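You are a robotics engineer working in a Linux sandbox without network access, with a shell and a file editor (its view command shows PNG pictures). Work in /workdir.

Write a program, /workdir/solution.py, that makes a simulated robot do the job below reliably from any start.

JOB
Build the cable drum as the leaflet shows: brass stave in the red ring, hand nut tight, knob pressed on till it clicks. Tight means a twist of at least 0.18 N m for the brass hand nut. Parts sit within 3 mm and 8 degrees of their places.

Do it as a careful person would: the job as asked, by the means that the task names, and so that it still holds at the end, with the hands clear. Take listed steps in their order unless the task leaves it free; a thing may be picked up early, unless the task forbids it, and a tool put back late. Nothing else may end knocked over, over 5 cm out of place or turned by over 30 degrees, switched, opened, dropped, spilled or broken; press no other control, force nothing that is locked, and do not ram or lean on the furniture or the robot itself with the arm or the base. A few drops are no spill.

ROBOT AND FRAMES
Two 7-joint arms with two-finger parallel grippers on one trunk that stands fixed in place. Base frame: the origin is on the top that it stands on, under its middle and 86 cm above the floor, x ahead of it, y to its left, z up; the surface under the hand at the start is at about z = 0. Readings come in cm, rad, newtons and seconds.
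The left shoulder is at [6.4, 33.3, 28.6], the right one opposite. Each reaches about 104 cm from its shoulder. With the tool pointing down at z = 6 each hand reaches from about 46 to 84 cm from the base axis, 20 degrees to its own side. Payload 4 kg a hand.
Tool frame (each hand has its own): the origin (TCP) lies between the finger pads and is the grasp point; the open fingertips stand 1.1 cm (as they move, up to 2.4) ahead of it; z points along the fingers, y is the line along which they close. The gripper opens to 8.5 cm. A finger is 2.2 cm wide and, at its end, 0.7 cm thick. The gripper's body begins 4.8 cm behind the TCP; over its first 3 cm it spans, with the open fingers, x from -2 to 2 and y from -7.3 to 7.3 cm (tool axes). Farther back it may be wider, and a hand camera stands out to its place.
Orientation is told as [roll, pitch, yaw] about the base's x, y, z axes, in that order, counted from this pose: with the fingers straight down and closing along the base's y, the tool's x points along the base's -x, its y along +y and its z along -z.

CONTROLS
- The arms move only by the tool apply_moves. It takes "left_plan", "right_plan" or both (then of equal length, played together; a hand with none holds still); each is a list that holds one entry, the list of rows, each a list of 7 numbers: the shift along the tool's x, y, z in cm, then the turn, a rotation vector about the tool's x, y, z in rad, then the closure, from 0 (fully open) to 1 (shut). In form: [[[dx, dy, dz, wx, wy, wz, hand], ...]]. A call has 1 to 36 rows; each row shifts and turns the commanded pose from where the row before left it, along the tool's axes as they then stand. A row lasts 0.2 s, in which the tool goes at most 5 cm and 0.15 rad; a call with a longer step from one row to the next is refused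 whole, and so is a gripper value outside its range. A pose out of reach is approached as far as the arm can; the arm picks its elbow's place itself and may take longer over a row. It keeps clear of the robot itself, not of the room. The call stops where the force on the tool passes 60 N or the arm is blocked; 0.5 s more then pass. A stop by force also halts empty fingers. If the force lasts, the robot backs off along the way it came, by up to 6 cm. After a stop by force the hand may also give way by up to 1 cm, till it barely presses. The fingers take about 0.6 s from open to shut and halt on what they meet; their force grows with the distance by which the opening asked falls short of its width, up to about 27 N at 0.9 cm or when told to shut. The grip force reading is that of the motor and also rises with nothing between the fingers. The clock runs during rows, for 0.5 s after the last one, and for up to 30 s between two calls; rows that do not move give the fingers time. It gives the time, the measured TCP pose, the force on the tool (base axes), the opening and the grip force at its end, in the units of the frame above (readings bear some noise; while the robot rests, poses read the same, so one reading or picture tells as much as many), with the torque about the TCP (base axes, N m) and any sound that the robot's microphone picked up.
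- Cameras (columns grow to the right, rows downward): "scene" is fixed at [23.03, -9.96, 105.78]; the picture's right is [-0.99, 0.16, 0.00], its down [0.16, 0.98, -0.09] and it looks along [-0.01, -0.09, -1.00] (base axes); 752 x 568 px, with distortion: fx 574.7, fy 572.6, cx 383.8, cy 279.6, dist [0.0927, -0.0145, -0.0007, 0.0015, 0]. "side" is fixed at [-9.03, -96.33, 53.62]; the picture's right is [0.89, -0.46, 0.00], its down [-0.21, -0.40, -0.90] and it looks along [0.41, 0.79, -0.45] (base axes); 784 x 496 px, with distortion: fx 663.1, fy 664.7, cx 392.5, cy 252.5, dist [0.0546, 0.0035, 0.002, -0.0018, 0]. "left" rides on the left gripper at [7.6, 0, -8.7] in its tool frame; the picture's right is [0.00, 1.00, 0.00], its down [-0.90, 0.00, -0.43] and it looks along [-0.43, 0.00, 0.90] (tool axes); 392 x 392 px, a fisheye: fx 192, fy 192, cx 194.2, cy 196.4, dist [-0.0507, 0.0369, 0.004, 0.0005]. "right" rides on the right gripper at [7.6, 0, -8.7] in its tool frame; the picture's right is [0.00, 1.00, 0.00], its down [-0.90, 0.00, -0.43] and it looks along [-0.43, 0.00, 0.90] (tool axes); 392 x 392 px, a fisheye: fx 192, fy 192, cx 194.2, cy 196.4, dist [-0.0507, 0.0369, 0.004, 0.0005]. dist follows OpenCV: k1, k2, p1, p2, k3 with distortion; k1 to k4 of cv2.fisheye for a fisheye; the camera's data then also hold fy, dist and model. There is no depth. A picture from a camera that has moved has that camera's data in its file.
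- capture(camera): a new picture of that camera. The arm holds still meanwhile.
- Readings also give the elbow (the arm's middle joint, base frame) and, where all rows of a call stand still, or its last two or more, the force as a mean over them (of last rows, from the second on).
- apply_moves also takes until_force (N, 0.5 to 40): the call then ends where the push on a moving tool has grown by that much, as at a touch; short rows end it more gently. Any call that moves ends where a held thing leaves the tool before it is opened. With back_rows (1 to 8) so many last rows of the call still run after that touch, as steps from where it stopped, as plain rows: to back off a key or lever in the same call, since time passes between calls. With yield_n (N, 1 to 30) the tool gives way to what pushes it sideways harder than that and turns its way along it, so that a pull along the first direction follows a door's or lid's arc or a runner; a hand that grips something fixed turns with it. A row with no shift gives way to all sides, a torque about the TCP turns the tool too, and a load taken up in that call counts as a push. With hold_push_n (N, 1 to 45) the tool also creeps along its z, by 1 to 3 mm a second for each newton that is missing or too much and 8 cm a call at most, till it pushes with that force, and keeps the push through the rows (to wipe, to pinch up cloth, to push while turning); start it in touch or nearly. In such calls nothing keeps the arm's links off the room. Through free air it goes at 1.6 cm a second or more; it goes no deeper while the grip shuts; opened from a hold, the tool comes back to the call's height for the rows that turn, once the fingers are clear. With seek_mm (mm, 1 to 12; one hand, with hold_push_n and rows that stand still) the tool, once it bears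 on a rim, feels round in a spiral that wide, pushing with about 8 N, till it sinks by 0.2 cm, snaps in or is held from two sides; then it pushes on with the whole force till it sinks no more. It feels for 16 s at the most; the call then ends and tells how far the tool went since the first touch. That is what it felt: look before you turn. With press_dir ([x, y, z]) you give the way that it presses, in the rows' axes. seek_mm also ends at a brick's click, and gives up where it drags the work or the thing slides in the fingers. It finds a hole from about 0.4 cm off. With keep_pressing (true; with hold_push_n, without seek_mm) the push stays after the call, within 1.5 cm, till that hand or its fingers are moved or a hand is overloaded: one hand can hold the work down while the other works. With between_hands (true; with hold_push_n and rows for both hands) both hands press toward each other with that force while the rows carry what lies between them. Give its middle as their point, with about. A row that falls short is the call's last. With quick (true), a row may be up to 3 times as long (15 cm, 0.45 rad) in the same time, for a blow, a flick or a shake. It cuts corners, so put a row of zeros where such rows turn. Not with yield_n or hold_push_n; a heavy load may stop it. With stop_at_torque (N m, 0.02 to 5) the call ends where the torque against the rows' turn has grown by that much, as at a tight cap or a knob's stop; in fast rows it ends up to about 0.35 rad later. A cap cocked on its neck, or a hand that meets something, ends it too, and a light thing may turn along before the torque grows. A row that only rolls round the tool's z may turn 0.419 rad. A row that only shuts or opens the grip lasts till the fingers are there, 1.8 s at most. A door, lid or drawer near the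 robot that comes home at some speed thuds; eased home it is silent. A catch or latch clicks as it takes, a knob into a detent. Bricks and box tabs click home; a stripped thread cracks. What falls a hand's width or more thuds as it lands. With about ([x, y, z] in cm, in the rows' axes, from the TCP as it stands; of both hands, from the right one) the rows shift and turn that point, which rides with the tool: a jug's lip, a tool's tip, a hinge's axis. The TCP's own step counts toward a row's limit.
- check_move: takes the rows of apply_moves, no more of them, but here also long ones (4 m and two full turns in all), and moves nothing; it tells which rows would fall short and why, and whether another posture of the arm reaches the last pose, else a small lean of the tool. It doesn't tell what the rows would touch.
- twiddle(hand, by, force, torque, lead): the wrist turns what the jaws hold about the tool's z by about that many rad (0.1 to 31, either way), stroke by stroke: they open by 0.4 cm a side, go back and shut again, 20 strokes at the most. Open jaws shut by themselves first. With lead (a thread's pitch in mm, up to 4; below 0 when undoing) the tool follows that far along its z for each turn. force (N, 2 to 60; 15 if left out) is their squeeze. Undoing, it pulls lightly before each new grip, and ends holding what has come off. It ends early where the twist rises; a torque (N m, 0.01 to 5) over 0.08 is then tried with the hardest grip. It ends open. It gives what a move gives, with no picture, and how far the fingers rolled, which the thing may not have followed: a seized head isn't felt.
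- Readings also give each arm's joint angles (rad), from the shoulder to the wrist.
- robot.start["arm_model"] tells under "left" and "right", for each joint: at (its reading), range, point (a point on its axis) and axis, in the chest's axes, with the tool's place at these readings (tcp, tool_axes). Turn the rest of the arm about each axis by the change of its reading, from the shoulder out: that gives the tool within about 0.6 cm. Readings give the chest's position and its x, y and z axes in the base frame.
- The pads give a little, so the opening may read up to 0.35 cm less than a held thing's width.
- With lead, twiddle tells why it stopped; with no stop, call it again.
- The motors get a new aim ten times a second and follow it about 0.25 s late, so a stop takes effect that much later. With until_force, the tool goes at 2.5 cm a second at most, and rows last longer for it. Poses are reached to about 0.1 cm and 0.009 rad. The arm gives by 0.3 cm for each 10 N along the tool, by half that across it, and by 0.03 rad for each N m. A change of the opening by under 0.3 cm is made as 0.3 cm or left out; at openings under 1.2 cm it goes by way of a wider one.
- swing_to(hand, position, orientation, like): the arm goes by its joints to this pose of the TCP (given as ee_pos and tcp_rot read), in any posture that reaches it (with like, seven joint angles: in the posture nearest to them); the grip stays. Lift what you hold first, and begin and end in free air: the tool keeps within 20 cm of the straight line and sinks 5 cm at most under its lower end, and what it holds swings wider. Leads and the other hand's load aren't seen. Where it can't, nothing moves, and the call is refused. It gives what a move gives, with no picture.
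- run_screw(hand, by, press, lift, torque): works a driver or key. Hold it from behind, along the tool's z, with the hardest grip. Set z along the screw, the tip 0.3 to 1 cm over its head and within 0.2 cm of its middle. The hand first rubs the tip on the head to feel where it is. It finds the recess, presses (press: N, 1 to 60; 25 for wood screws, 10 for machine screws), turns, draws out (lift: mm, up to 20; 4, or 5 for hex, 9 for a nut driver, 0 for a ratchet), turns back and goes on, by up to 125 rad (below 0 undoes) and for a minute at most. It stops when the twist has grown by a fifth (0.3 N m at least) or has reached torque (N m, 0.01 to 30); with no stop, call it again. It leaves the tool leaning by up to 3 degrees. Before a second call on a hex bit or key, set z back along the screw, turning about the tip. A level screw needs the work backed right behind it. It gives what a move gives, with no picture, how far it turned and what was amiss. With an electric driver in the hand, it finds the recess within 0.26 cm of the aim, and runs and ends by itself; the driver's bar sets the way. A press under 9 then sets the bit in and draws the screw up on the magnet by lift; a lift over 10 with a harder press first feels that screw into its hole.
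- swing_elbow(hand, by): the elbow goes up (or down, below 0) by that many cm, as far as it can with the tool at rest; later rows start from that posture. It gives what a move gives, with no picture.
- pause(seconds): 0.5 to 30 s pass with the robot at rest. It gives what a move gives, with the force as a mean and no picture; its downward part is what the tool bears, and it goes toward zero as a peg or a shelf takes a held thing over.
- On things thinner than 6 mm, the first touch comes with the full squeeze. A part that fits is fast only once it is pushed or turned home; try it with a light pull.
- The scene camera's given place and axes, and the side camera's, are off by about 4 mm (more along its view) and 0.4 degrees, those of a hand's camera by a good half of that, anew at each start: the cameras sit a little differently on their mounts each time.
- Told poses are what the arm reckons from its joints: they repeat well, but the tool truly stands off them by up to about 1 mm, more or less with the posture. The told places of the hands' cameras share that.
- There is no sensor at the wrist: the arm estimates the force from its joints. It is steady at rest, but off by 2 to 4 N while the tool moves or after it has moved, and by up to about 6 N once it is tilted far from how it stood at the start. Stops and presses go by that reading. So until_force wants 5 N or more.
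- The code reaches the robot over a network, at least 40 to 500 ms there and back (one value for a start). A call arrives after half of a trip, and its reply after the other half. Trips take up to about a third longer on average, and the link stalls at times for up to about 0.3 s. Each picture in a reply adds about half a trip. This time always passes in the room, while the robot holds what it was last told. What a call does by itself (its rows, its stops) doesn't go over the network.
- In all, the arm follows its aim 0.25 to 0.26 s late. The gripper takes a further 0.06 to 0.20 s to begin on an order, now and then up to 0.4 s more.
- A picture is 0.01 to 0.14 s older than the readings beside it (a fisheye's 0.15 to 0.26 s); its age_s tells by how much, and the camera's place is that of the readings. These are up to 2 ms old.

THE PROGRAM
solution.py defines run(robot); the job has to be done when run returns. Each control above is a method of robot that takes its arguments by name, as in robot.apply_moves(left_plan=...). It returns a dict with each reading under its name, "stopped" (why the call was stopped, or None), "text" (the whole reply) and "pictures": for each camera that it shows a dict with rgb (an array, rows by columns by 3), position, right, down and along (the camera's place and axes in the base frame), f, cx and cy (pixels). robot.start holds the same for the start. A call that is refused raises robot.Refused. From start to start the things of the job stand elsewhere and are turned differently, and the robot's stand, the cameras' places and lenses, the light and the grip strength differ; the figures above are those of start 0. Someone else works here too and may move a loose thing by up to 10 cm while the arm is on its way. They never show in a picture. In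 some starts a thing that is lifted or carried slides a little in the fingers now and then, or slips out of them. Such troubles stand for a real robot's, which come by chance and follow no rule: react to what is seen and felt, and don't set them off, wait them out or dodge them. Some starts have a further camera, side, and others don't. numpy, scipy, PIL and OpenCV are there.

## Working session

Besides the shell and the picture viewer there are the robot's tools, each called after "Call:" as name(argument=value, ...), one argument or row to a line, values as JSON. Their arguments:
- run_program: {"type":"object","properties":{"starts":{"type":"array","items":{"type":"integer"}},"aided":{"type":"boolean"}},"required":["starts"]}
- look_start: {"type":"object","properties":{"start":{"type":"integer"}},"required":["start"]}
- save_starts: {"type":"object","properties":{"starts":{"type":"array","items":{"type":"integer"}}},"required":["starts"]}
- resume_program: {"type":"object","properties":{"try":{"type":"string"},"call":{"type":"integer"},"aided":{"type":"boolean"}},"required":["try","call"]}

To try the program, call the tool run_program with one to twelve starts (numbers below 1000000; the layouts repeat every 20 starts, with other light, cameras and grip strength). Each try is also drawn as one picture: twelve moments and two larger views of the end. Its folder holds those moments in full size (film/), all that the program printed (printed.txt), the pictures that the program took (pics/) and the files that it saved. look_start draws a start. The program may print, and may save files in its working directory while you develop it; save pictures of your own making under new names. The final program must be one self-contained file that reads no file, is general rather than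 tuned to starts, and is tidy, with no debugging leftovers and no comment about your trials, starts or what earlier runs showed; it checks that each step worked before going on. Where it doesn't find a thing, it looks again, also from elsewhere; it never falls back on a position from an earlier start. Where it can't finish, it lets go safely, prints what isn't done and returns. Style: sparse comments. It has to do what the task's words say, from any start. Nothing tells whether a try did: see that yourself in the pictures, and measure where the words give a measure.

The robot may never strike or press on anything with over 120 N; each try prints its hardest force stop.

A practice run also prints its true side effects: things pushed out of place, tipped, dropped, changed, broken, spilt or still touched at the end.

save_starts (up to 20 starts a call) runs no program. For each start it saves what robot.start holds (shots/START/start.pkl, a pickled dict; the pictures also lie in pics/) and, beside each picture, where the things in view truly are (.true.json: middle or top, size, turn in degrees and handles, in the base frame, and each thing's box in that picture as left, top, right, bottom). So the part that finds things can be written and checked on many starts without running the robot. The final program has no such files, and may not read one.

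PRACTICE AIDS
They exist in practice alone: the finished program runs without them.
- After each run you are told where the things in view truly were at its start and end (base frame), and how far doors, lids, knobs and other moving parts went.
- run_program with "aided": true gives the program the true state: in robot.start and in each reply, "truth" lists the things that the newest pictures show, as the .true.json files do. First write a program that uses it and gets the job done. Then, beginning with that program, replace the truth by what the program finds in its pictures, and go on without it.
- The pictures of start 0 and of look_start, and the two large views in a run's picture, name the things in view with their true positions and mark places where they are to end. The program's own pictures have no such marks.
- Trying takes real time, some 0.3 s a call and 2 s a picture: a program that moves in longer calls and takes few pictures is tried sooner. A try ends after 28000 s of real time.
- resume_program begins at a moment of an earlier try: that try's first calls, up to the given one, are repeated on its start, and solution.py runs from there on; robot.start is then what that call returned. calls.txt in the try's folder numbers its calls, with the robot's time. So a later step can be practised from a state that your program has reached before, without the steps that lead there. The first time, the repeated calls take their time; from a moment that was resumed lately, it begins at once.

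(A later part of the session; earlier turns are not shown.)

```bash
cd /workdir; cat src/50_arm* src/60_hand*
```

```text
# ---------------------------------------------------------------- arms

def tip_depth(gap):
    """How far the fingertips stand ahead of the TCP at this opening."""
    return np.sqrt(5.75 ** 2 - (gap / 2 - 0.57) ** 2) - 3.31


def block(x0, x1, y0, y1, z0, z1, radius, pitch):
    """Balls (x, y, z, radius) that fill a box."""
    lines = [np.linspace(a + 0.75 * radius, b - 0.75 * radius, max(2, int(np.ceil((b - a - 1.5 * radius) / pitch)) + 1))
             for a, b in ((x0, x1), (y0, y1), (z0, z1))]
    return np.array([(*centre, radius) for centre in itertools.product(*lines)])


def strut(start, end, radius, offset):
    return np.array([(x, y, z, radius) for y, z in np.linspace(start, end, 5) for x in (-offset, offset)])


def finger(gap):
    tip, y = tip_depth(gap), gap / 2
    bend = (5.6 + 0.15 * gap, -6.8 - 0.25 * gap)
    return [block(-1.1, 1.1, y, y + 0.7, tip - 0.6, tip, 0.12, 0.7),
            block(-1.1, 1.1, y, y + 1.3, tip - 3.75, tip - 0.65, 0.2, 1.0),
            block(-1.4, 1.4, y, y + 2.7, tip - 5.6, tip - 3.9, 0.6, 1.9),
            strut((1.6, -8.0), (y + 0.8, tip - 4.5), 0.7, 1.3),
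            strut((y + 2.2, tip - 4.9), bend, 0.9, 0.8), strut((3.1, -9.3), bend, 0.9, 0.8)]


PALM = block(-2, 2, -4.2, 4.2, -9.7, -4.8, 0.6, 1.3)
PALM = PALM[(np.abs(PALM[:, 0]) > 1.5) | (PALM[:, 2] > -5.5)]
WRIST = np.vstack([
    np.column_stack([polar(2.85, around(12)), np.full((12, 2), (-10.5, 1.0))]),
    block(-5.7, -3.3, -2, 2, -12.8, -8.1, 1.0, 1.7), block(4, 8.5, -4.7, 4.7, -20.5, -15.5, 2.2, 3.1),
    [(0, 0, -13.5, 4.0), (0, 0, -17.5, 4.4), (0, 0, -21.5, 4.6), (0, 0, -26, 5.0), (8.3, 0, -10.2, 2.2),
     (5.2, 0, -12, 1.6)]])


@lru_cache(maxsize=None)
def jaw_pieces(gap):
    one = finger(gap)
    return one + [piece * (1, -1, 1, 1) for piece in one] + [PALM]


def hand_balls(gap, load=None):
    """The gripper at this opening and what it holds, in the tool frame."""
    balls = jaw_pieces(round(float(gap), 1)) + [WRIST]
    if load:
        points = np.vstack([cloud[::len(cloud) // 40 + 1] for cloud in (load.body.hull, load.body.skin[0])])
        points = carry(load.pose, points)
        balls = balls + [np.column_stack([points, np.zeros(len(points))])]
    return np.vstack(balls)


def placed(poses, balls):
    """The centres of the balls at each of the poses."""
    return balls[:, :3] @ np.swapaxes(poses[..., :3, :3], -1, -2) + poses[..., None, :3, 3]


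def hand_clearance(things, poses, balls, limit=3.0, floor=0.0):
    return clearance(things, placed(poses, balls), balls[:, 3], limit, floor)


def sweep_balls(*gaps):
    """The gripper at these openings, with a margin that grows from the fingertips to the wrist."""
    balls = np.vstack([piece for gap in gaps for piece in jaw_pieces(round(gap, 1))[:-1]] + [PALM, WRIST])
    balls[:, 3] += np.clip(-0.08 * balls[:, 2], 0, 0.9)
    return balls


LIMB_SHARES = np.array([(1 - s, s, 0) for s in np.linspace(0.4, 1, 5)] + [(0, 1 - s, s) for s in np.linspace(0.2, 1, 5)])
LIMB_RADII = np.array([5.5, 5.5, 5.5, 6, 7, 6, 5.2, 5, 5.3, 6])


class Arm:
    """Kinematics of one arm. Its methods take stacks of postures."""

    def __init__(self, model, chest):
        self.axes = unit(np.array(model['axis']) @ chest[:3, :3].T)
        self.points = carry(chest, np.array(model['point']))
        self.home = np.array(model['at'])
        self.low, self.high = np.array(model['range']).T
        self.home_tool = chest @ frame(model['tcp'], turn(turn_vector(np.array(model['tool_axes']).T)))
        self.skews = np.cross(np.eye(3), self.axes[:, None])
        self.shoulder = self.points[1]
        self.signs = np.where(np.arange(7) % 2, 1, -np.sign(self.axes[0, 2]))

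    def links(self, q):
        angle = (q - self.home)[..., None, None]
        rots = np.eye(3) + np.sin(angle) * self.skews + (1 - np.cos(angle)) * (self.skews @ self.skews)
        links = np.zeros(q.shape + (4, 4))
        links[..., :3, :3], links[..., 3, 3] = rots, 1
        links[..., :3, 3] = self.points - (rots @ self.points[..., None])[..., 0]
        for i in range(1, 7):
            links[..., i, :, :] = links[..., i - 1, :, :] @ links[..., i, :, :]
        return links

    def joints(self, links):
        rots = links[..., :3, :3]
        return (rots @ self.points[..., None])[..., 0] + links[..., :3, 3], (rots @ self.axes[..., None])[..., 0]

    def tool(self, q):
        return self.links(q)[..., 6, :, :] @ self.home_tool

    def jacobian(self, q):
        links = self.links(q)
        tool = links[..., 6, :, :] @ self.home_tool
        points, axes = self.joints(links)
        linear = np.cross(axes, tool[..., None, :3, 3] - points) / 50
        return tool, np.swapaxes(np.concatenate([linear, axes], -1), -1, -2)

    def solve(self, goals, q, rounds=14):
        """Postures for the goals, reached from q by the least motion, and how far each falls short."""
        q = np.array(q, float)
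        for _ in range(rounds):
            tool, jacobian = self.jacobian(q)
            error = np.hstack([(goals[:, :3, 3] - tool[:, :3, 3]) / 50,
                               turn_vector(goals[:, :3, :3] @ np.swapaxes(tool[:, :3, :3], 1, 2))])
            across = np.swapaxes(jacobian, 1, 2)
            step = (across @ np.linalg.solve(jacobian @ across + 1e-4 * np.eye(6), error[..., None]))[..., 0]
            q += step / np.maximum(1, np.abs(step).max(1, keepdims=True) / 0.6)
        return q, np.linalg.norm(error, axis=1) * 50

    def postures(self, goals):
        """For each goal, postures with the elbow up and to either side. Those that miss it are NaN."""
        wrists = goals[:, :3, 3] - 31 * goals[:, :3, 2] - self.shoulder
        bearing = np.arctan2(wrists[:, 1], wrists[:, 0])
        seeds = np.array([(0.7 * side, 0.6, 0.8 * side, 1.9, -0.8 * side, 0.7, 0) for side in (0, -1, 1)])
        seeds = seeds * self.signs + np.eye(7)[0] * bearing[:, None, None] * self.axes[0, 2]
        goals = np.repeat(goals, seeds.shape[1], 0)
        q = seeds.reshape(-1, 7)
        across = np.swapaxes(self.tool(q)[:, :3, :3], 1, 2) @ goals[:, :3, :3]
        roll = np.arctan2(across[:, 1, 0] - across[:, 0, 1], across[:, 0, 0] + across[:, 1, 1])
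        q[:, 6] += roll * np.sign(self.axes[6] @ self.home_tool[:3, 2])
        q, miss = self.solve(goals, q)
        q = wrap(q)
        q[(miss > 0.02) | (self.room_to_turn(q) < 0.06)] = np.nan
        return q.reshape(seeds.shape)

    def trace(self, q, poses):
        """The postures that the controller passes when it leads the tool from q through the poses."""
        path = [q]
        for pose in poses:
            q, miss = self.solve(pose[None], path[-1][None], 3)
            if miss[0] > 0.1 or np.abs(q[0] - path[-1]).max() > 0.5:
                return None
            path.append(q[0])
        path = np.array(path)
        return path if self.room_to_turn(path[1:]).min() > 0.04 else None

    def limbs(self, q):
        """Centres of balls along the upper arm and forearm."""
        points = self.joints(self.links(q))[0]
        return LIMB_SHARES @ points[..., 1::2, :]

    def clearance(self, things, q, balls, limit=3.0):
        centres = np.concatenate([placed(self.tool(q), balls), self.limbs(q)], -2)
        return clearance(things, centres, np.r_[balls[:, 3], LIMB_RADII], limit)

    def room_to_turn(self, q):
        return np.minimum(q - self.low, self.high - q).min(-1)

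    def strain(self, q):
        """A cost that grows near the joints' limits and near postures in which the tool loses a direction."""
        agility = np.linalg.svd(self.jacobian(q)[1], compute_uv=False)[..., -1]
        return 6 * np.maximum(0.3 - self.room_to_turn(q), 0) + 15 * np.maximum(0.15 - agility, 0)

    def route(self, things, start, goal, balls):
        """Postures between which the joints can swing straight, from start to goal, clear of the things."""
        ends = self.clearance(things, np.array([start, goal]), balls)

        def free(q):
            left = np.abs(q[:, None] - (start, goal)).max(2)
            return self.clearance(things, q, balls) > np.minimum((ends - 0.3 + 4 * left).min(1), 1.8)

        def open_leg(a, b):
            q = np.linspace(a, b, int(np.abs(b - a).max() / 0.025) + 3)
            tcp = self.tool(q)[:, :3, 3]
            bow = np.linalg.norm(tcp - np.linspace(tcp[0], tcp[-1], len(q)), axis=1).max()
            return bow < 15 and tcp[:, 2].min() > min(tcp[0, 2], tcp[-1, 2]) - 3.5 and free(q[::4]).all() and free(q).all()

        if open_leg(start, goal):
            return [goal]
        random = np.random.default_rng(0)
        for spread in (0.0, 0.25, 0.5):
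            shares = np.clip(random.uniform(-0.2, 1.2, (150, 1)), 0, 1)
            vias = start + (goal - start) * shares + random.normal(0, spread, (150, 7))
            lifted = self.tool(vias)
            lifted[:, :3, 3] += random.uniform(0, 1, (150, 1)) * (random.normal(0, 5, (150, 3)) + 20 * EZ)
            vias = self.solve(lifted, vias, 6)[0]
            nodes = np.vstack([start, goal, vias[(self.room_to_turn(vias) > 0.1) & free(vias)]])
            steps = np.abs(nodes[:, None] - nodes)
            costs, checked = steps.max(2) + 0.2 * steps.sum(2) + 0.3, set()
            for _ in range(150):
                before = dijkstra(costs, indices=0, return_predecessors=True)[1]
                if before[1] < 0:
                    break
                path = [1]
                while path[0]:
                    path.insert(0, before[path[0]])
                for leg in zip(path, path[1:]):
                    if leg not in checked and not open_leg(*nodes[list(leg)]):
                        costs[leg] = 0
                        break
                    checked.add(leg)
                else:
                    return list(nodes[path[1:]])
        raise Unreachable('no clear way for the arm')


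# ---------------------------------------------------------------- the robot

OPEN, TOUCH = 8.52, 8
HAND_CAMERA = frame((7.58, 0, -8.73), Rotation.from_euler('xyz', (-0.4437, 0, np.pi / 2)).as_matrix())
TRUNK = [rod((0, 0, 0), (0, 0, 5), 4.9), rod((0, 0, 5), (0, 0, 9), 3.5), rod((-1.2, 0, 11), (-30, 0, 130), 2.4),
         Thing(Body('bracket', [box(-12.5, 6.6, -3.1, 3.1, 8.5, 13)]), np.eye(4))]


def stages(start, end, pace=1.0, roll=0.13):
    """Poses along the straight way from start to end, at most pace cm and roll rad apart."""
    distance, angle = apart(start, end)
    count = int(max(distance / pace, angle / roll)) + 1
    return [between(start, end, (i + 1) / count) for i in range(count)]


class Link:
    """The robot with its latest readings and what it has heard."""

    def __init__(self, robot):
        self.robot, self.readings, self.sounds = robot, robot.start, ''

    def call(self, control, **arguments):
        try:
            self.readings = getattr(self.robot, control)(**arguments)
        except self.robot.Refused as refusal:
            raise Unreachable(f'{control} was refused: {refusal}') from refusal
        self.sounds += str(self.readings.get('heard') or '')
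        return self.readings['stopped']


class Hand:
    """One arm with its gripper and camera. load is what it holds, placed in the tool frame."""

    def __init__(self, link, side):
        self.link, self.side = link, side
        start = link.readings
        chest = frame(start['chest position'], np.array(start['chest axes']).T)
        self.arm = Arm(start['arm_model'][side], chest)
        self.mount = Mount(HAND_CAMERA)
        self.closure, self.load, self.settled = 0.0, None, True
        foot = self.arm.points[0] * (1, 1, 0)
        self.column = [rod(foot, foot + 22 * EZ, 5.0), rod(foot + 22 * EZ, foot + 34 * EZ, 7.0)]

    def reading(self, name):
        return np.array(self.link.readings[f'{self.side}_{name}'], float)

    @property
    def pose(self):
        return frame(self.reading('ee_pos'), Rotation.from_euler('xyz', self.reading('tcp_rot')).as_matrix() @ TOOL_DOWN)

    @property
    def posture(self):
        return self.reading('joint angles')

    @property
    def gap(self):
        return float(self.reading('finger_gap'))

    @property
    def balls(self):
        return hand_balls(self.gap, self.load)

    def as_obstacle(self):
        shoulder, elbow, wrist = self.arm.joints(self.arm.links(self.posture))[0][1::2]
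        ends = ((shoulder, elbow, 7), (elbow, wrist, 6.5), (wrist, carry(self.pose, -3 * EZ), 9.5))
        return self.column + [rod(a - 6 * unit(b - a), b + 6 * unit(b - a), radius, 2.0) for a, b, radius in ends]

    def as_blockers(self, jaws_only):
        pieces = jaw_pieces(round(self.gap, 1)) + ([] if jaws_only else [WRIST])
        limbs = np.column_stack([self.arm.limbs(self.posture), LIMB_RADII])
        return ([np.column_stack([placed(self.pose, piece), piece[:, 3]]) for piece in pieces]
                + ([] if jaws_only else [limbs[:5], limbs[4:]]))

    def follow(self, poses, **options):
        """Leads the tool through the poses, one a row. Gives the reason if it was stopped."""
        self.settled = False
        for first in range(0, len(poses), 34):
            rows, last = [], self.pose
            for pose in poses[first:first + 34]:
                step = inverse(last) @ pose
                rows.append([*map(float, step[:3, 3]), *map(float, turn_vector(step[:3, :3])), self.closure])
                last = pose
            stopped = self.link.call('apply_moves', **{f'{self.side}_plan': [rows]}, **options)
            if stopped:
                return stopped
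        return None

    def glide(self, *goals, pace=3.0, **options):
        ways = [stages(a, b, pace) for a, b in zip([self.pose, *goals], goals)]
        return self.follow(sum(ways, []), **options)

    def ease(self, *goals, pace=1.0):
        """Glides to the goals, and raises Trouble at a touch."""
        stopped = self.glide(*goals, pace=pace, until_force=TOUCH)
        if stopped:
            raise Trouble(f'the hand was stopped: {stopped}')

    @property
    def twist(self):
        """The torque against a clockwise turn, seen from above. It is off by an amount that changes slowly."""
        return self.reading('torque')[2]

    @property
    def holds(self):
        return self.load is not None and self.gap > 0.3

    @property
    def held(self):
        return Thing(self.load.body, self.pose @ self.load.pose)

    def open_to(self, gap):
        self.closure = float(np.clip(1 - gap / OPEN, 0, 1))
        return self.follow([self.pose])

    def swing(self, posture, pose):
        self.settled = False
        return self.link.call('swing_to', hand=self.side, position=pose[:3, 3].tolist(), like=posture.tolist(),
                              orientation=Rotation.from_matrix(pose[:3, :3] @ TOOL_DOWN).as_euler('xyz').tolist())

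    def traced(self, things, posture, poses, balls, room):
        """The posture at the end of a glide through the poses, if that keeps room from the things."""
        path = self.arm.trace(posture, poses)
        return path[-1] if path is not None and self.arm.clearance(things, path[1:], balls).min() > room else None

    def travel(self, things, posture):
        """Goes to the posture by a clear way: along straight lines where the arm can, else by its joints."""
        for via in self.arm.route(things, self.posture, posture, self.balls):
            pose = self.arm.tool(via)
            room = min(1.8, self.arm.clearance(things, np.array([self.posture, via]), self.balls).min() - 0.2)
            end = self.traced(things, self.posture, stages(self.pose, pose, 1.5, 0.07), self.balls, room)
            if end is not None and np.abs(end - via).max() < 0.25:
                stopped = self.glide(pose, pace=2.0 if self.load else 4.0)
            else:
                stopped = self.swing(via, pose)
            if stopped:
                raise Trouble(f'the arm was stopped on its way: {stopped}')

    def options(self, things, goals, costs, balls, room, start=None):
        """(cost, goal's index, posture) for the goals that can be reached with room to spare, the cheapest first."""
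        goals, costs = np.asarray(goals), np.asarray(costs, float)
        index = np.flatnonzero(hand_clearance(things, goals, balls, room + 0.1) > room)
        if not len(index):
            return []
        postures = self.arm.postures(goals[index])
        row, column = np.nonzero(~np.isnan(postures[..., 0]))
        index, postures = index[row], postures[row, column]
        gaps = clearance(things, self.arm.limbs(postures), LIMB_RADII, 6.0)
        steps = np.abs(postures - (self.posture if start is None else start))
        costs = (costs[index] + self.arm.strain(postures) + 0.1 * (6 - gaps) + 0.25 * steps.max(1) + 0.05 * steps.sum(1)
                 + 0.4 * np.abs(postures[:, 2]))
        return [(costs[i], index[i], postures[i]) for i in np.argsort(costs) if gaps[i] > 1.5]

    def viewpoints(self, target, distance):
        """Tool poses from which the camera has the target well in view, and how far each leans."""
        leans = [np.zeros(3)] + list(with_z(polar(0.4, around(6)), 0))
        rots = np.array([turn(lean) @ turn(EZ * yaw) @ TOOL_DOWN for lean in leans for yaw in around(12)])
        reach = self.mount.pose[:3, 3] + distance * unit(np.array((-0.15, 0, 1)))
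        return np.array([frame(target - rot @ reach, rot) for rot in rots]), np.arccos(-rots[:, 2, 2].clip(-1, 1))
```

```bash
cd /workdir; cat src/70_bench* src/80_grip*
```

```text
# ---------------------------------------------------------------- the bench

UNSEEN = Thing(Body('what may stand on the bench', [box(-60, 120, -110, 110, 0, 8.5)]), np.eye(4))
DRUM_SEEN, DRUM_GONE = 0.37, 0.34


class Bench:
    """The robot's two hands, what is known of the things around them, and the pictures that tell it."""

    def __init__(self, robot):
        self.link = Link(robot)
        self.hands = [Hand(self.link, side) for side in HANDS]
        self.hand = self.worker = self.hands[0]
        self.room, self.trays, self.loose, self.shots = [], [], [], []
        self.base = self.leaflet = None

    def other(self, hand):
        return self.hands[hand is self.hands[0]]

    def obstacles(self, hand=None):
        hand = hand or self.hand
        return TRUNK + hand.column + self.other(hand).as_obstacle() + self.room + self.trays + self.loose + [self.base]

    def shot(self, camera, picture):
        blockers = [piece for hand in self.hands for piece in hand.as_blockers(hand.side == camera)]
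        if camera not in HANDS:
            return Shot(picture, Mount(camera_pose(picture)), blockers=blockers)
        hand = self.hands[HANDS.index(camera)]
        return Shot(picture, hand.mount, hand.pose, blockers)

    def look(self, camera=None):
        if not all(hand.settled for hand in self.hands):
            self.link.call('pause', seconds=0.5)
            for hand in self.hands:
                hand.settled = True
        camera = camera or self.hand.side
        return self.shot(camera, self.link.robot.capture(camera=camera)['pictures'][camera])

    def go_to_first(self, hand, postures):
        """Goes to the first of the postures to which there is a way, and gives its index."""
        for index, posture in enumerate(postures[:5]):
            with suppress(Unreachable):
                hand.travel(self.obstacles(hand) + [UNSEEN], posture)
                return index
        raise Unreachable(f'the {hand.side} arm finds no way to where it should be')

    def look_at(self, target, distance, unlike=()):
        """A picture of the target from above, with the camera turned otherwise than in the shots unlike."""
        views = [self.hand.viewpoints(target, distance * scale) for scale in (1, 1.25)]
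        goals = np.concatenate([poses for poses, _ in views])
        costs = np.concatenate([2 * leans + 0.8 * i for i, (_, leans) in enumerate(views)])
        for shot in unlike:
            costs += 3 * np.maximum(goals[:, :3, 0] @ shot.carrier[:3, 0] + 0.2, 0)
        options = self.hand.options(self.obstacles() + [UNSEEN], goals, costs, self.hand.balls, 2.0)
        self.go_to_first(self.hand, [posture for _, _, posture in options])
        return self.look()

    def survey_spots(self):
        """Points on either side of the base, along the wall, where the parts are laid out."""
        x, y, _ = local(self.leaflet, self.base.pose[:3, 3])
        return carry(self.leaflet, np.array([(-12, y + 20, 1), (-24, y + 19, 1), (-25, y - 14, 1), (-25, y - 30, 1),
                                             (-12, y - 28, 1), (-12, y - 14, 1)]))

    def park(self, hand):
        """Takes a hand out of the way of the other."""
        worker = self.other(hand)
        postures = worker.arm.postures(np.array([frame(spot + EZ * z, turn(EZ * yaw) @ TOOL_DOWN) for z in (5, 20)
                                                 for spot in self.survey_spots() for yaw in (0, 2)])).reshape(-1, 7)
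        postures = postures[~np.isnan(postures[:, 0])]
        swept = np.vstack([worker.arm.limbs(postures).reshape(-1, 3), worker.arm.tool(postures)[:, :3, 3]])
        arm, start = hand.arm, hand.posture
        folded = np.random.default_rng(0).uniform((-2.5, -1.0, -0.6, 1.6, 0, 0.4, 0), (2.5, 0.5, 0.6, 2.25, 0, 1.6, 0), (1500, 7))
        folded[:, 6] = np.clip(start[6], -2.5, 2.5)
        tools, limbs = arm.tool(folded)[:, :3, 3], arm.limbs(folded)
        gaps = cKDTree(swept).query(np.concatenate([limbs, tools[:, None]], 1))[0].min(1)
        fine = (arm.clearance(self.obstacles(hand) + [UNSEEN], folded, hand.balls, 5.0) > 3.5) & (tools[:, 2] > 28) & (limbs[:, -1, 2] < 66)
        costs = (0.25 * np.maximum(35 - gaps, 0) + 0.1 * np.maximum(local(self.leaflet, tools)[:, 0] + 10, 0)
                 + np.abs(folded - start).max(1))
        self.go_to_first(hand, folded[fine][np.argsort(costs[fine])])

    def set_room(self, leaflet):
        self.leaflet = leaflet
        self.room = [Thing(SHEET, leaflet @ SHEET_LEAN, 0.6)] + [Thing(body, leaflet) for body in KEEP_OUT]

    def looks_at(self, target, count):
        shots = []
        for _ in range(count):
            shots.append(self.look_at(target, 23, shots))
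        return shots

    def get_bearings(self):
        """Finds the drum and the leaflet in the fixed cameras, and chooses the hand that is nearer to them."""
        pictures, shots = self.link.readings['pictures'], []
        for _ in range(3):
            shots += [self.shot(camera, pictures[camera]) for camera in pictures]
            self.base = find_base(shots)
            leaflet = self.base and find_leaflet(shots, self.base.middle)
            if leaflet is not None:
                break
            for hand in self.hands:
                hand.glide(shifted(hand.pose, 4 * EZ + 7 * EY * np.sign(hand.arm.shoulder[1])), until_force=8)
            pictures = {camera: self.link.robot.capture(camera=camera)['pictures'][camera] for camera in pictures}
        else:
            raise Trouble('the drum shaft and the leaflet are not in sight')
        self.set_room(leaflet)
        self.hand = self.worker = min(self.hands, key=lambda hand: np.linalg.norm(hand.arm.shoulder - self.base.middle))
        self.park(self.other(self.hand))

    def calibrate(self, shots):
        """Corrects the hand camera's mount, and the drum's place, from looks at the drum from several sides."""
        self.base = fit(self.base.body, self.base.pose, shots, FLAT, (4, 4, 3, 3, 2, 1.5, 1.5, 1.2), mount=self.hand.mount)

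    def survey(self):
        spots = self.survey_spots()
        shots = [self.look_at(spot, 22, self.shots[i:i + 1]) for i, spot in enumerate(spots[:2])]
        shots += self.looks_at(self.base.pose[:3, 3] + EZ, 3)
        self.shots = shots + [self.look_at(spot, 22, self.shots[i:i + 1]) for i, spot in enumerate(spots[2:], 5)]

    def patch(self, shots, further=0):
        """The stretch of the bench on which the parts are laid out, or a wider one."""
        y = local(self.leaflet, self.base.pose[:3, 3])[1]
        return Patch(shots, self.leaflet, (-40 - 3 * further, 2), (y - 43 - further, y + 33 + further))

    def fixtures(self):
        return TRUNK + self.hands[0].column + self.hands[1].column + [Thing(SHEET_MASK, self.leaflet @ SHEET_LEAN), self.base]

    def known(self, but=None):
        return [thing for thing in self.fixtures() + self.trays + self.loose if thing is not but]

    def find_trays(self):
        """The two trays, with the staves and the washer on them."""
        for attempt in range(4):
            self.survey()
            self.base = find_base(self.shots) or self.base
            self.calibrate(self.shots)
            if attempt < 2 and any(self.drum_is_gone(shot) for shot in self.shots):
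                continue
            patch, self.trays, self.loose = self.patch(self.shots), [], []
            for full, tray, stuff, slots in ((FULL_RACK, STAVE_TRAY, AMBER, RACK),
                                             (FULL_POST, SMALL_TRAY, STEEL, [(WASHER, 1.8 * EZ)])):
                found = find_tray(full, patch.spots(stuff, 1.25, 3, self.known())[0][:8], self.shots, self.known())
                if found:
                    self.trays.append(Thing(tray, found.pose))
                    self.loose += [Thing(body, found.pose @ frame(offset)) for body, offset in slots]
            if len(self.trays) == 2:
                return patch
        raise Trouble('the trays are not in sight')

    def take_stock(self):
        self.get_bearings()
        patch, doubtful = self.find_trays(), []
        for body in (FLANGE, CRANK, COLLAR, BEARING, NUT, SPROCKET, KNOB, SLEEVE):
            found, worth = find_part(body, patch, self.known())
            if worth > PLAUSIBLE:
                self.loose.append(found)
            else:
                doubtful.append((body, (found or self.base).middle))
        for body, near in doubtful:
            self.loose.append(self.search(body, near))

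    def search(self, body, near):
        """Looks for a part: near a point, then around it, then all over the bench."""
        near, shots = near * (1, 1, 0) + EZ, []
        rings = [near + with_z(polar(radius, around(count)), 0) for radius, count in ((11, 4), (28, 8))]
        at_drum = np.vstack([with_z(polar(3.5, around(6)), 8 if self.covered else 2), with_z(polar(8, around(12)), 1)])
        for spots in ([near] * 2, rings[0], self.survey_spots(), rings[1], self.survey_spots()):
            for spot in spots:
                if -56 < local(self.leaflet, spot)[0] < 2:
                    with suppress(Unreachable):
                        shots.append(self.look_at(spot, 23, [s for s in shots if np.hypot(*(s.eye - spot)[:2]) < 12]))
            hints = [near, *carry(self.base.pose, at_drum)] if len(shots) > 2 else [near]
            found, worth = find_part(body, self.patch(shots, 6), self.known(), hints)
            if found and 0.1 < worth < SURE:
                with suppress(Unreachable):
                    shots += self.looks_at(found.middle, 2)
                found, worth = find_part(body, self.patch(shots, 6), self.known(), [found.middle])
            if worth > PLAUSIBLE:
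                return found
        raise Impasse(f'the {body.name} is not in sight')

    def free_spots(self, body):
        """Places on the bare bench near the drum with room for the body and the hand, the best first."""
        spots = self.base.pose[:3, 3] + with_z(np.vstack([polar(r, around(30)) for r in (12, 15, 18, 22, 26)]), 0)
        things = self.known() + self.room
        gaps = clearance(things, spots[:, None] + EZ * np.array([[0.5], [11], [22]]), np.array([body.reach, 5, 8]), 4, -99)
        bare = seen_as(self.shots, spots[:, None] + with_z(polar(body.reach + 1, around(8)), 0), WOOD)[0].mean(1)
        reach = np.abs(np.linalg.norm((spots - self.worker.arm.shoulder)[:, :2], axis=1) - 45)
        worth = np.where(gaps > 1, gaps + 5 * np.minimum(bare, 0.6) - 0.3 * np.maximum(reach - 12, 0), -99)
        chosen = []
        for i in np.argsort(-worth):
            if worth[i] > 2 and all(np.linalg.norm(spots[i] - spot) > 5 for spot in chosen):
                chosen.append(spots[i])
        return chosen[:5]

    def sight_part(self, part, shots):
        """The loose part, corrected by close shots. Raises Trouble if they do not show it there."""
        others = self.known(but=part)
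        pose, _ = slide(part.body, part.pose, shots[-1:], window(0.75, 0.15), others)
        steady = abs(steady_tilt(part.body, pose) - tilt(pose)) < 0.003
        found = fit(part.body, pose, shots[-1:] if steady else shots, FLAT if steady else LEANING, others=others)
        if merit(found, shots[-1:], others) < DOUBTFUL:
            raise Trouble(f'the {part.body.name} is not where it was')
        return found

    @property
    def covered(self):
        """Whether the flange is over the staves, where it hides how the drum is turned."""
        return bool(self.trays) and not any(part.body is FLANGE for part in self.loose)

    def sight_drum(self, shot, others=()):
        """Corrects the drum's place from a close shot. False if the shot does not show it there."""
        body, others, slack = self.base.body, list(others) + self.loose, UNTURNED if self.covered else FLAT
        found = fit(body, self.base.pose, [shot], slack, others=others)
        if found.support < 0.45:
            pose, _ = slide(body, self.base.pose, [shot], window(1.6, 0.2), others)
            moved = fit(body, pose, [shot], slack, (4, 3, 2, 1.5), others)
            found = moved if moved.support > found.support + 0.1 else found
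        if found.support > DRUM_SEEN:
            self.base = found
        return found.support > DRUM_SEEN

    def drum_is_gone(self, shot):
        """Whether a shot that has the drum's place well in view shows no drum there."""
        in_view = shot.shows(carry(self.base.pose, with_z(polar(6, around(16)), 1.2))).mean() > 0.6
        return (in_view and np.linalg.norm(self.base.middle - shot.eye) < 38
                and fit(self.base.body, self.base.pose, [shot], UNTURNED, others=self.loose).support < DRUM_GONE)

    def find_drum(self):
        """Looks for the drum around the place where it stood. Gives how far it has been moved."""
        hand, body, before, shots = self.hand, self.base.body, self.base.pose, []
        hand.ease(raised(hand.pose, max(19 - placed(hand.pose, hand.balls)[:, 2].min(), 0)), pace=2.0)
        for _ in range(4):
            shots.append(self.look_at(before[:3, 3] + 12 * EZ, 23, shots))
            if hand.load:
                shots[-1].clear = shots[-1].without([hand.held])
            if len(shots) == 1:
                continue
            patch = Patch(shots, before, (-20, 20), (-20, 20), [6.9 if self.covered else 1.2], 0.6)
            for centre in patch.spots(BLACK, 6.3, others=self.loose)[0][:3]:
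                guesses = [slide(body, frame(centre * (1, 1, 0), before[:3, :3]) @ spin(a), shots, window(2.4, 0.2))
                           for a in np.linspace(-0.45, 0.45, 11)]
                found = fit(body, max(guesses, key=lambda guess: guess[1])[0], shots, FLAT, (4, 3, 2, 1.5), self.loose)
                if found.support > DRUM_SEEN:
                    unturned = fit(body, frame(found.pose[:3, 3], before[:3, :3]), shots, UNTURNED, others=self.loose)
                    self.base = unturned if apart(found.pose, before)[1] < 0.05 and self.covered else found
                    return apart(self.base.pose, before)[0]
        raise Impasse('the drum is not in sight')

    def sight_load(self, shot):
        """Corrects how the hand holds its load, which may have slid a little between the fingers."""
        hand, held = self.hand, self.hand.held
        closing, axis = hand.pose[:3, 1], held.pose[:3, 2]
        found = fit(held.body, held.pose, [shot], HELD_BY_FLATS if held.body is SPROCKET else HELD, others=[self.base],
                    axes=np.column_stack([np.cross(closing, axis), closing, axis]))
        if found.support > 0.35:
            hand.load = Thing(held.body, inverse(hand.pose) @ found.pose)


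# ---------------------------------------------------------------- the steps and their grips

TURNS = 24
SPINS = np.array([spin(angle) for angle in around(TURNS)])
CRUISE = 10.5

Grip = namedtuple('Grip', 'cost width opening poses')  # the tool's poses on a part, at each turn about it
Plan = namedtuple('Plan', 'cost pose grip turn way posture')  # the part's pose, the way up, the posture at its top


def with_openings(cost, width, poses):
    return [Grip(cost, width, width + 1.8, poses), Grip(cost + 0.7, width, width + 0.8, poses)]


def band_grips(body, width, band, best_lean, place=0.0, spins=SPINS, extra=0.0):
    """Grips across a band of the body, about an upright axis at x = place."""
    low, high = band
    tip, line, grips = tip_depth(width), np.linspace(low, high, 21)[:, None] * EZ, []
    heights = np.linspace(low, high, 7)[3:6] if high - low > 2 else [(low + high) / 2]
    itself, balls = [Thing(body, np.eye(4))], hand_balls(width + 0.6)
    for lean, height, across, depth in itertools.product(
            np.radians(np.arange(-105, 106, 15)), heights, (0, -0.5, 0.5), (0.05, 0.2, 0.35, 0.55, 0.8, 1.2)):
        tool = frame(EZ * height, TOOL_DOWN @ turn(EY * lean)) @ frame((across, 0, depth - tip))
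        x, _, z = local(tool, line).T
        inside = np.minimum(1.1 - np.abs(x), tip - z)
        held = np.mean(inside > 0) * (high - low) / min(high - low, 2.0)
        poses = frame(EX * place) @ spins @ tool
        if (held > 0.4 and inside.max() > min(0.3, (high - low) / 2)
                and hand_clearance(itself, poses, balls, floor=-99).min() > 0.12):
            grips += with_openings(extra + 2.5 * (1 - min(held, 1)) + 1.5 * max(0.8 - inside.max(), 0) + 0.1 * (high - height)
                                   + 1.5 * abs(lean - best_lean) + 0.3 * abs(across), width, poses)
    return grips


def end_grips(body):
    """Grips from one end face to the other."""
    tool = frame(body.middle, np.column_stack([EY, EZ, EX]))
    return [grip for depth in (0.1, 0.6) for grip in with_openings(
        2 - depth, body.height, SPINS @ tool @ frame(EZ * (depth - tip_depth(body.height))))]


class Step:
    """A part, its seat in the drum, and the band of it that is pinched. Heights count from the seat.

    mouth: where the part meets its guide. catch: below this it is on its last guide. early: where it may be let go.
    folds: in how many ways it fits about its axis, and with what play. lean: how far the fingers best slant to that axis.
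    """

    def __init__(self, body, seat, width, band, lean, catch, mouth=None, early=0.0, folds=TURNS, play=0.0):
        self.body, self.seat, self.width, self.band, self.lean = body, frame(seat), width, band, lean
        self.catch, self.early, self.folds, self.play = catch, early, folds, play
        self.mouth = mouth or BASE.height - seat[2]
        self.hover = max(self.mouth + 3, CRUISE - seat[2])

    @cached_property
    def grips(self):
        if self.body is CRANK:
            return sorted((grip for x in (0, 1.5, 3) for grip in band_grips(
                CRANK, self.width - 0.11 * x, self.band, self.lean, x, SPINS[::12], 0.05 * x * x)), key=cost_of)
        spins = SPINS[2::4] if self.body is SPROCKET else SPINS  # the sprocket's hub has six flats
        return sorted(band_grips(self.body, self.width, self.band, self.lean, 0.0, spins), key=cost_of)

    @cached_property
    def any_grips(self):
        """Also those that only serve to move the part elsewhere."""
        more = band_grips(CRANK, 0.76, (1.0, 2.9), 0.0, CRANK_THROW) if self.body is CRANK else []
        return sorted(self.grips + more + (end_grips(self.body) if self.body in TWO_ENDED else []), key=cost_of)


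STEPS = (
    [Step(SLEEVE, (0, 0, 1.2), 2.6, (0, 5), 0.6, catch=9.0)]
    + [Step(SILVER_STAVE if i else BRASS_STAVE, (*HOLES[i], 0.3), 1.4, (0.9, 5.9), 0.0, catch=0.45, mouth=0.9)
       for i in (1, 2, 3, 4, 5, 0)]
    + [Step(FLANGE, (0, 0, 6.2), 3.4, (0.7, 2.2), 0.5, catch=0.45, folds=6, play=0.025),
       Step(BEARING, (0, 0, 8.4), 3.5, (0, 1), 0.25, catch=1.9),
       Step(COLLAR, (0, 0, 9.4), 2.6, (0, 1.4), 0.25, catch=0.95),
       Step(SPROCKET, (0, 0, 10.8), 2.6, (0.45, 1.3), 0.25, catch=1.6, folds=6, play=0.06),
       Step(CRANK, (0, 0, 12.1), 2.7, (0, 0.9), 0.25, catch=0.45, folds=1, play=0.05),
       Step(WASHER, (0, 0, 13.0), 2.6, (0, 0.4), 0.25, catch=1.2, early=0.35),
       Step(NUT, (0, 0, 13.4), 3.2, (0.65, 1.6), 0.0, catch=1.1, early=0.75),
       Step(KNOB, (CRANK_THROW, 0, 13.0), 3.0, (1.8, 2.4), 0.0, catch=1.0, mouth=2.0, early=0.15)])


def step_for(body):
    return next(step for step in STEPS if step.body is body)


def alike(part):
    """The poses that a part may be taken to have."""
    return [part.pose] + [turned(part.body, part.pose, turn(np.pi * EX))] * (part.body in TWO_ENDED)


def ways_up(tools, rise, slant=0.0):
    """For each tool pose, shifts that lead it up by rise with the fingers on either side of a part.

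    With slant, the way bends toward the tool's own axis once the part is off the ground.
    """
    closing = tools[:, :3, 1]
    ups = unit(EZ - closing * closing[:, 2:])
    backs = unit((1 - slant) * ups - slant * tools[:, :3, 2])
    lengths = (np.maximum(rise, CRUISE + 2.4 - tools[:, 2, 3]) - 1.3) / np.maximum(backs[:, 2], 0.7)
    further = lengths[:, None, None] * np.array([0, 0, 0.2, 0.45, 0.7, 1])[:, None] * backs[:, None]
    return further + 1.3 * (np.arange(6) > 0)[:, None] * ups[:, None]


def reachings(hand, things, goals, ways, gaps, costs=0.0, start=None):
    """(cost, goal's index, posture at the way's top) for the goals that the hand can go down to along their ways."""
    balls, index = sweep_balls(*gaps), np.arange(len(goals))
    for stage in range(5):
        index = index[hand_clearance(things, shifted(goals[index], ways[index, stage]), balls, 0.2) > 0.1]
        if not len(index):
            return []
    beside = [thing for thing in things if thing.body not in (SMALL_TRAY, STAVE_TRAY)]
    costs = np.broadcast_to(costs, len(goals))[index] + 1.5 * (1 - hand_clearance(beside, goals[index], balls, 1.0, -99))
    options = hand.options(things, shifted(goals[index], ways[index, 5]), costs, balls, 0.5, start)
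    if not options:
        return []
    costs, chosen, tops = map(np.array, zip(*options))
    index, q, fine = index[chosen], tops, True
    for stage in (4, 3, 2, 0):
        before, (q, miss) = q, hand.arm.solve(shifted(goals[index], ways[index, stage]), q, 4)
        fine &= (miss < 0.05) & (hand.arm.room_to_turn(q) > 0.08) & (np.abs(q - before).max(1) < 0.5)
    fine &= clearance(things, hand.arm.limbs(q), LIMB_RADII) > 1.0
    costs += hand.arm.strain(q)
    return [(costs[i], index[i], tops[i]) for i in np.argsort(costs) if fine[i]]


def picks(hand, things, drum, part, grip, slant, failed):
    """Plans to take the part with this grip, the best first. Tool poses like the failed ones cost more."""
    threaded = drum.distance(part.middle) < 0.5 and part.middle[2] > 3
    rise = (BASE.height + 2 if threaded else CRUISE) - lowest(part.body, part.pose)
    plans = []
    for pose in alike(part):
        tools = pose @ grip.poses
        ways = ways_up(tools, rise, slant)
        costs = grip.cost + slant + sum(3.0 * ((tools * tool)[:, :3, :3].sum((1, 2)) > 2.85) for tool in failed)
        plans += [Plan(cost, pose, grip, i, ways[i], top) for cost, i, top in
                  reachings(hand, things, tools, ways, (grip.opening, grip.width), costs)]
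    return sorted(plans, key=cost_of)


def seatings(hand, things, drum, step, tools, width, start=None):
    """Reachings for tool poses that have the part on its seat or, failing that, well on its guide."""
    mouth = carry(drum.pose @ step.seat, EZ * (step.mouth + 0.5))
    blind = drum.hides((tools @ hand.mount.pose)[:, :3, 3], mouth)
    for rise in np.unique(np.minimum(step.early + np.array([0, 0.4, 0.8]), step.catch)):
        goals = shifted(tools, EZ * rise)
        options = reachings(hand, things, goals, ways_up(goals, step.hover - rise), (width + 0.8, width),
                            2 * blind + 3 * (rise - step.early), start)
        if options:
            break
    return options


def plan_to_seat(hand, things, drum, step, part, failed):
    """The best plan to take the part in a way in which it can also be seated, or None."""
    plans, seat = [], drum.pose @ step.seat
    for slant, grip in itertools.product((0.0, 1.0), step.grips):
        if plans and grip.cost + 4 * slant + 2 > min(plans, key=cost_of).cost:
            continue
        found = picks(hand, things, drum, part, grip, slant, failed)[:16]
        ends = found and seatings(hand, things, drum, step, seat @ grip.poses, grip.width, found[0].posture)
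        for plan in found:
            onward = [cost + 0.15 * np.abs(top - plan.posture).max() for cost, i, top in ends
                      if (i - plan.turn) % max(len(grip.poses) // step.folds, 1) == 0]
            if onward:
                plans.append(plan._replace(cost=plan.cost + min(onward)))
    return min(plans, key=cost_of, default=None)


def layings(hand, things, spots, tool, load, width):
    """(tool pose, way, posture at its top) to lay the load on one of the spots, as upright as it can be left."""
    held = tool @ load.pose
    axis = held[:3, 2] * (-1 if load.body in TWO_ENDED and held[2, 2] < 0 else 1)
    toward = unit(axis[:2]) if abs(axis[2]) < 0.9 else unit(np.cross(tool[:3, 1], EZ)[:2])
    for lean in np.radians(LAYING_TILTS.get(load.body, (0, 90))):
        rots = [swing(axis, np.r_[side * toward * np.sin(max(lean, 0.01)), np.cos(lean)]) @ held[:3, :3] for side in (1, -1)]
        poses = [frame(rot=rot) @ frame(-load.body.middle) for rot in rots[:1 + (axis[2] < -0.9)]]
        tools = np.concatenate([frame(spot) @ SPINS[::2] @ raised(pose, 0.1 - lowest(load.body, pose)) @ inverse(load.pose)
                                for spot in spots for pose in poses])
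        ways = ways_up(tools, CRUISE)
        costs = np.linspace(0, 1.5, len(tools))
        for _, i, top in reachings(hand, things, tools, ways, (width + 0.8, width), costs)[:8]:
            yield tools[i], ways[i], top


def plan_to_move(hand, things, drum, part, spots, failed):
    """A plan to take the part in any way in which it can be laid on one of the spots, or None."""
    for slant, grip in itertools.product((0.0, 1.0), step_for(part.body).any_grips):
        for plan in picks(hand, things, drum, part, grip, slant, failed)[:2]:
            tool = grip.poses[plan.turn]
            if next(layings(hand, things, spots, plan.pose @ tool, Thing(part.body, inverse(tool)), grip.width), None):
                return plan
    return None
```

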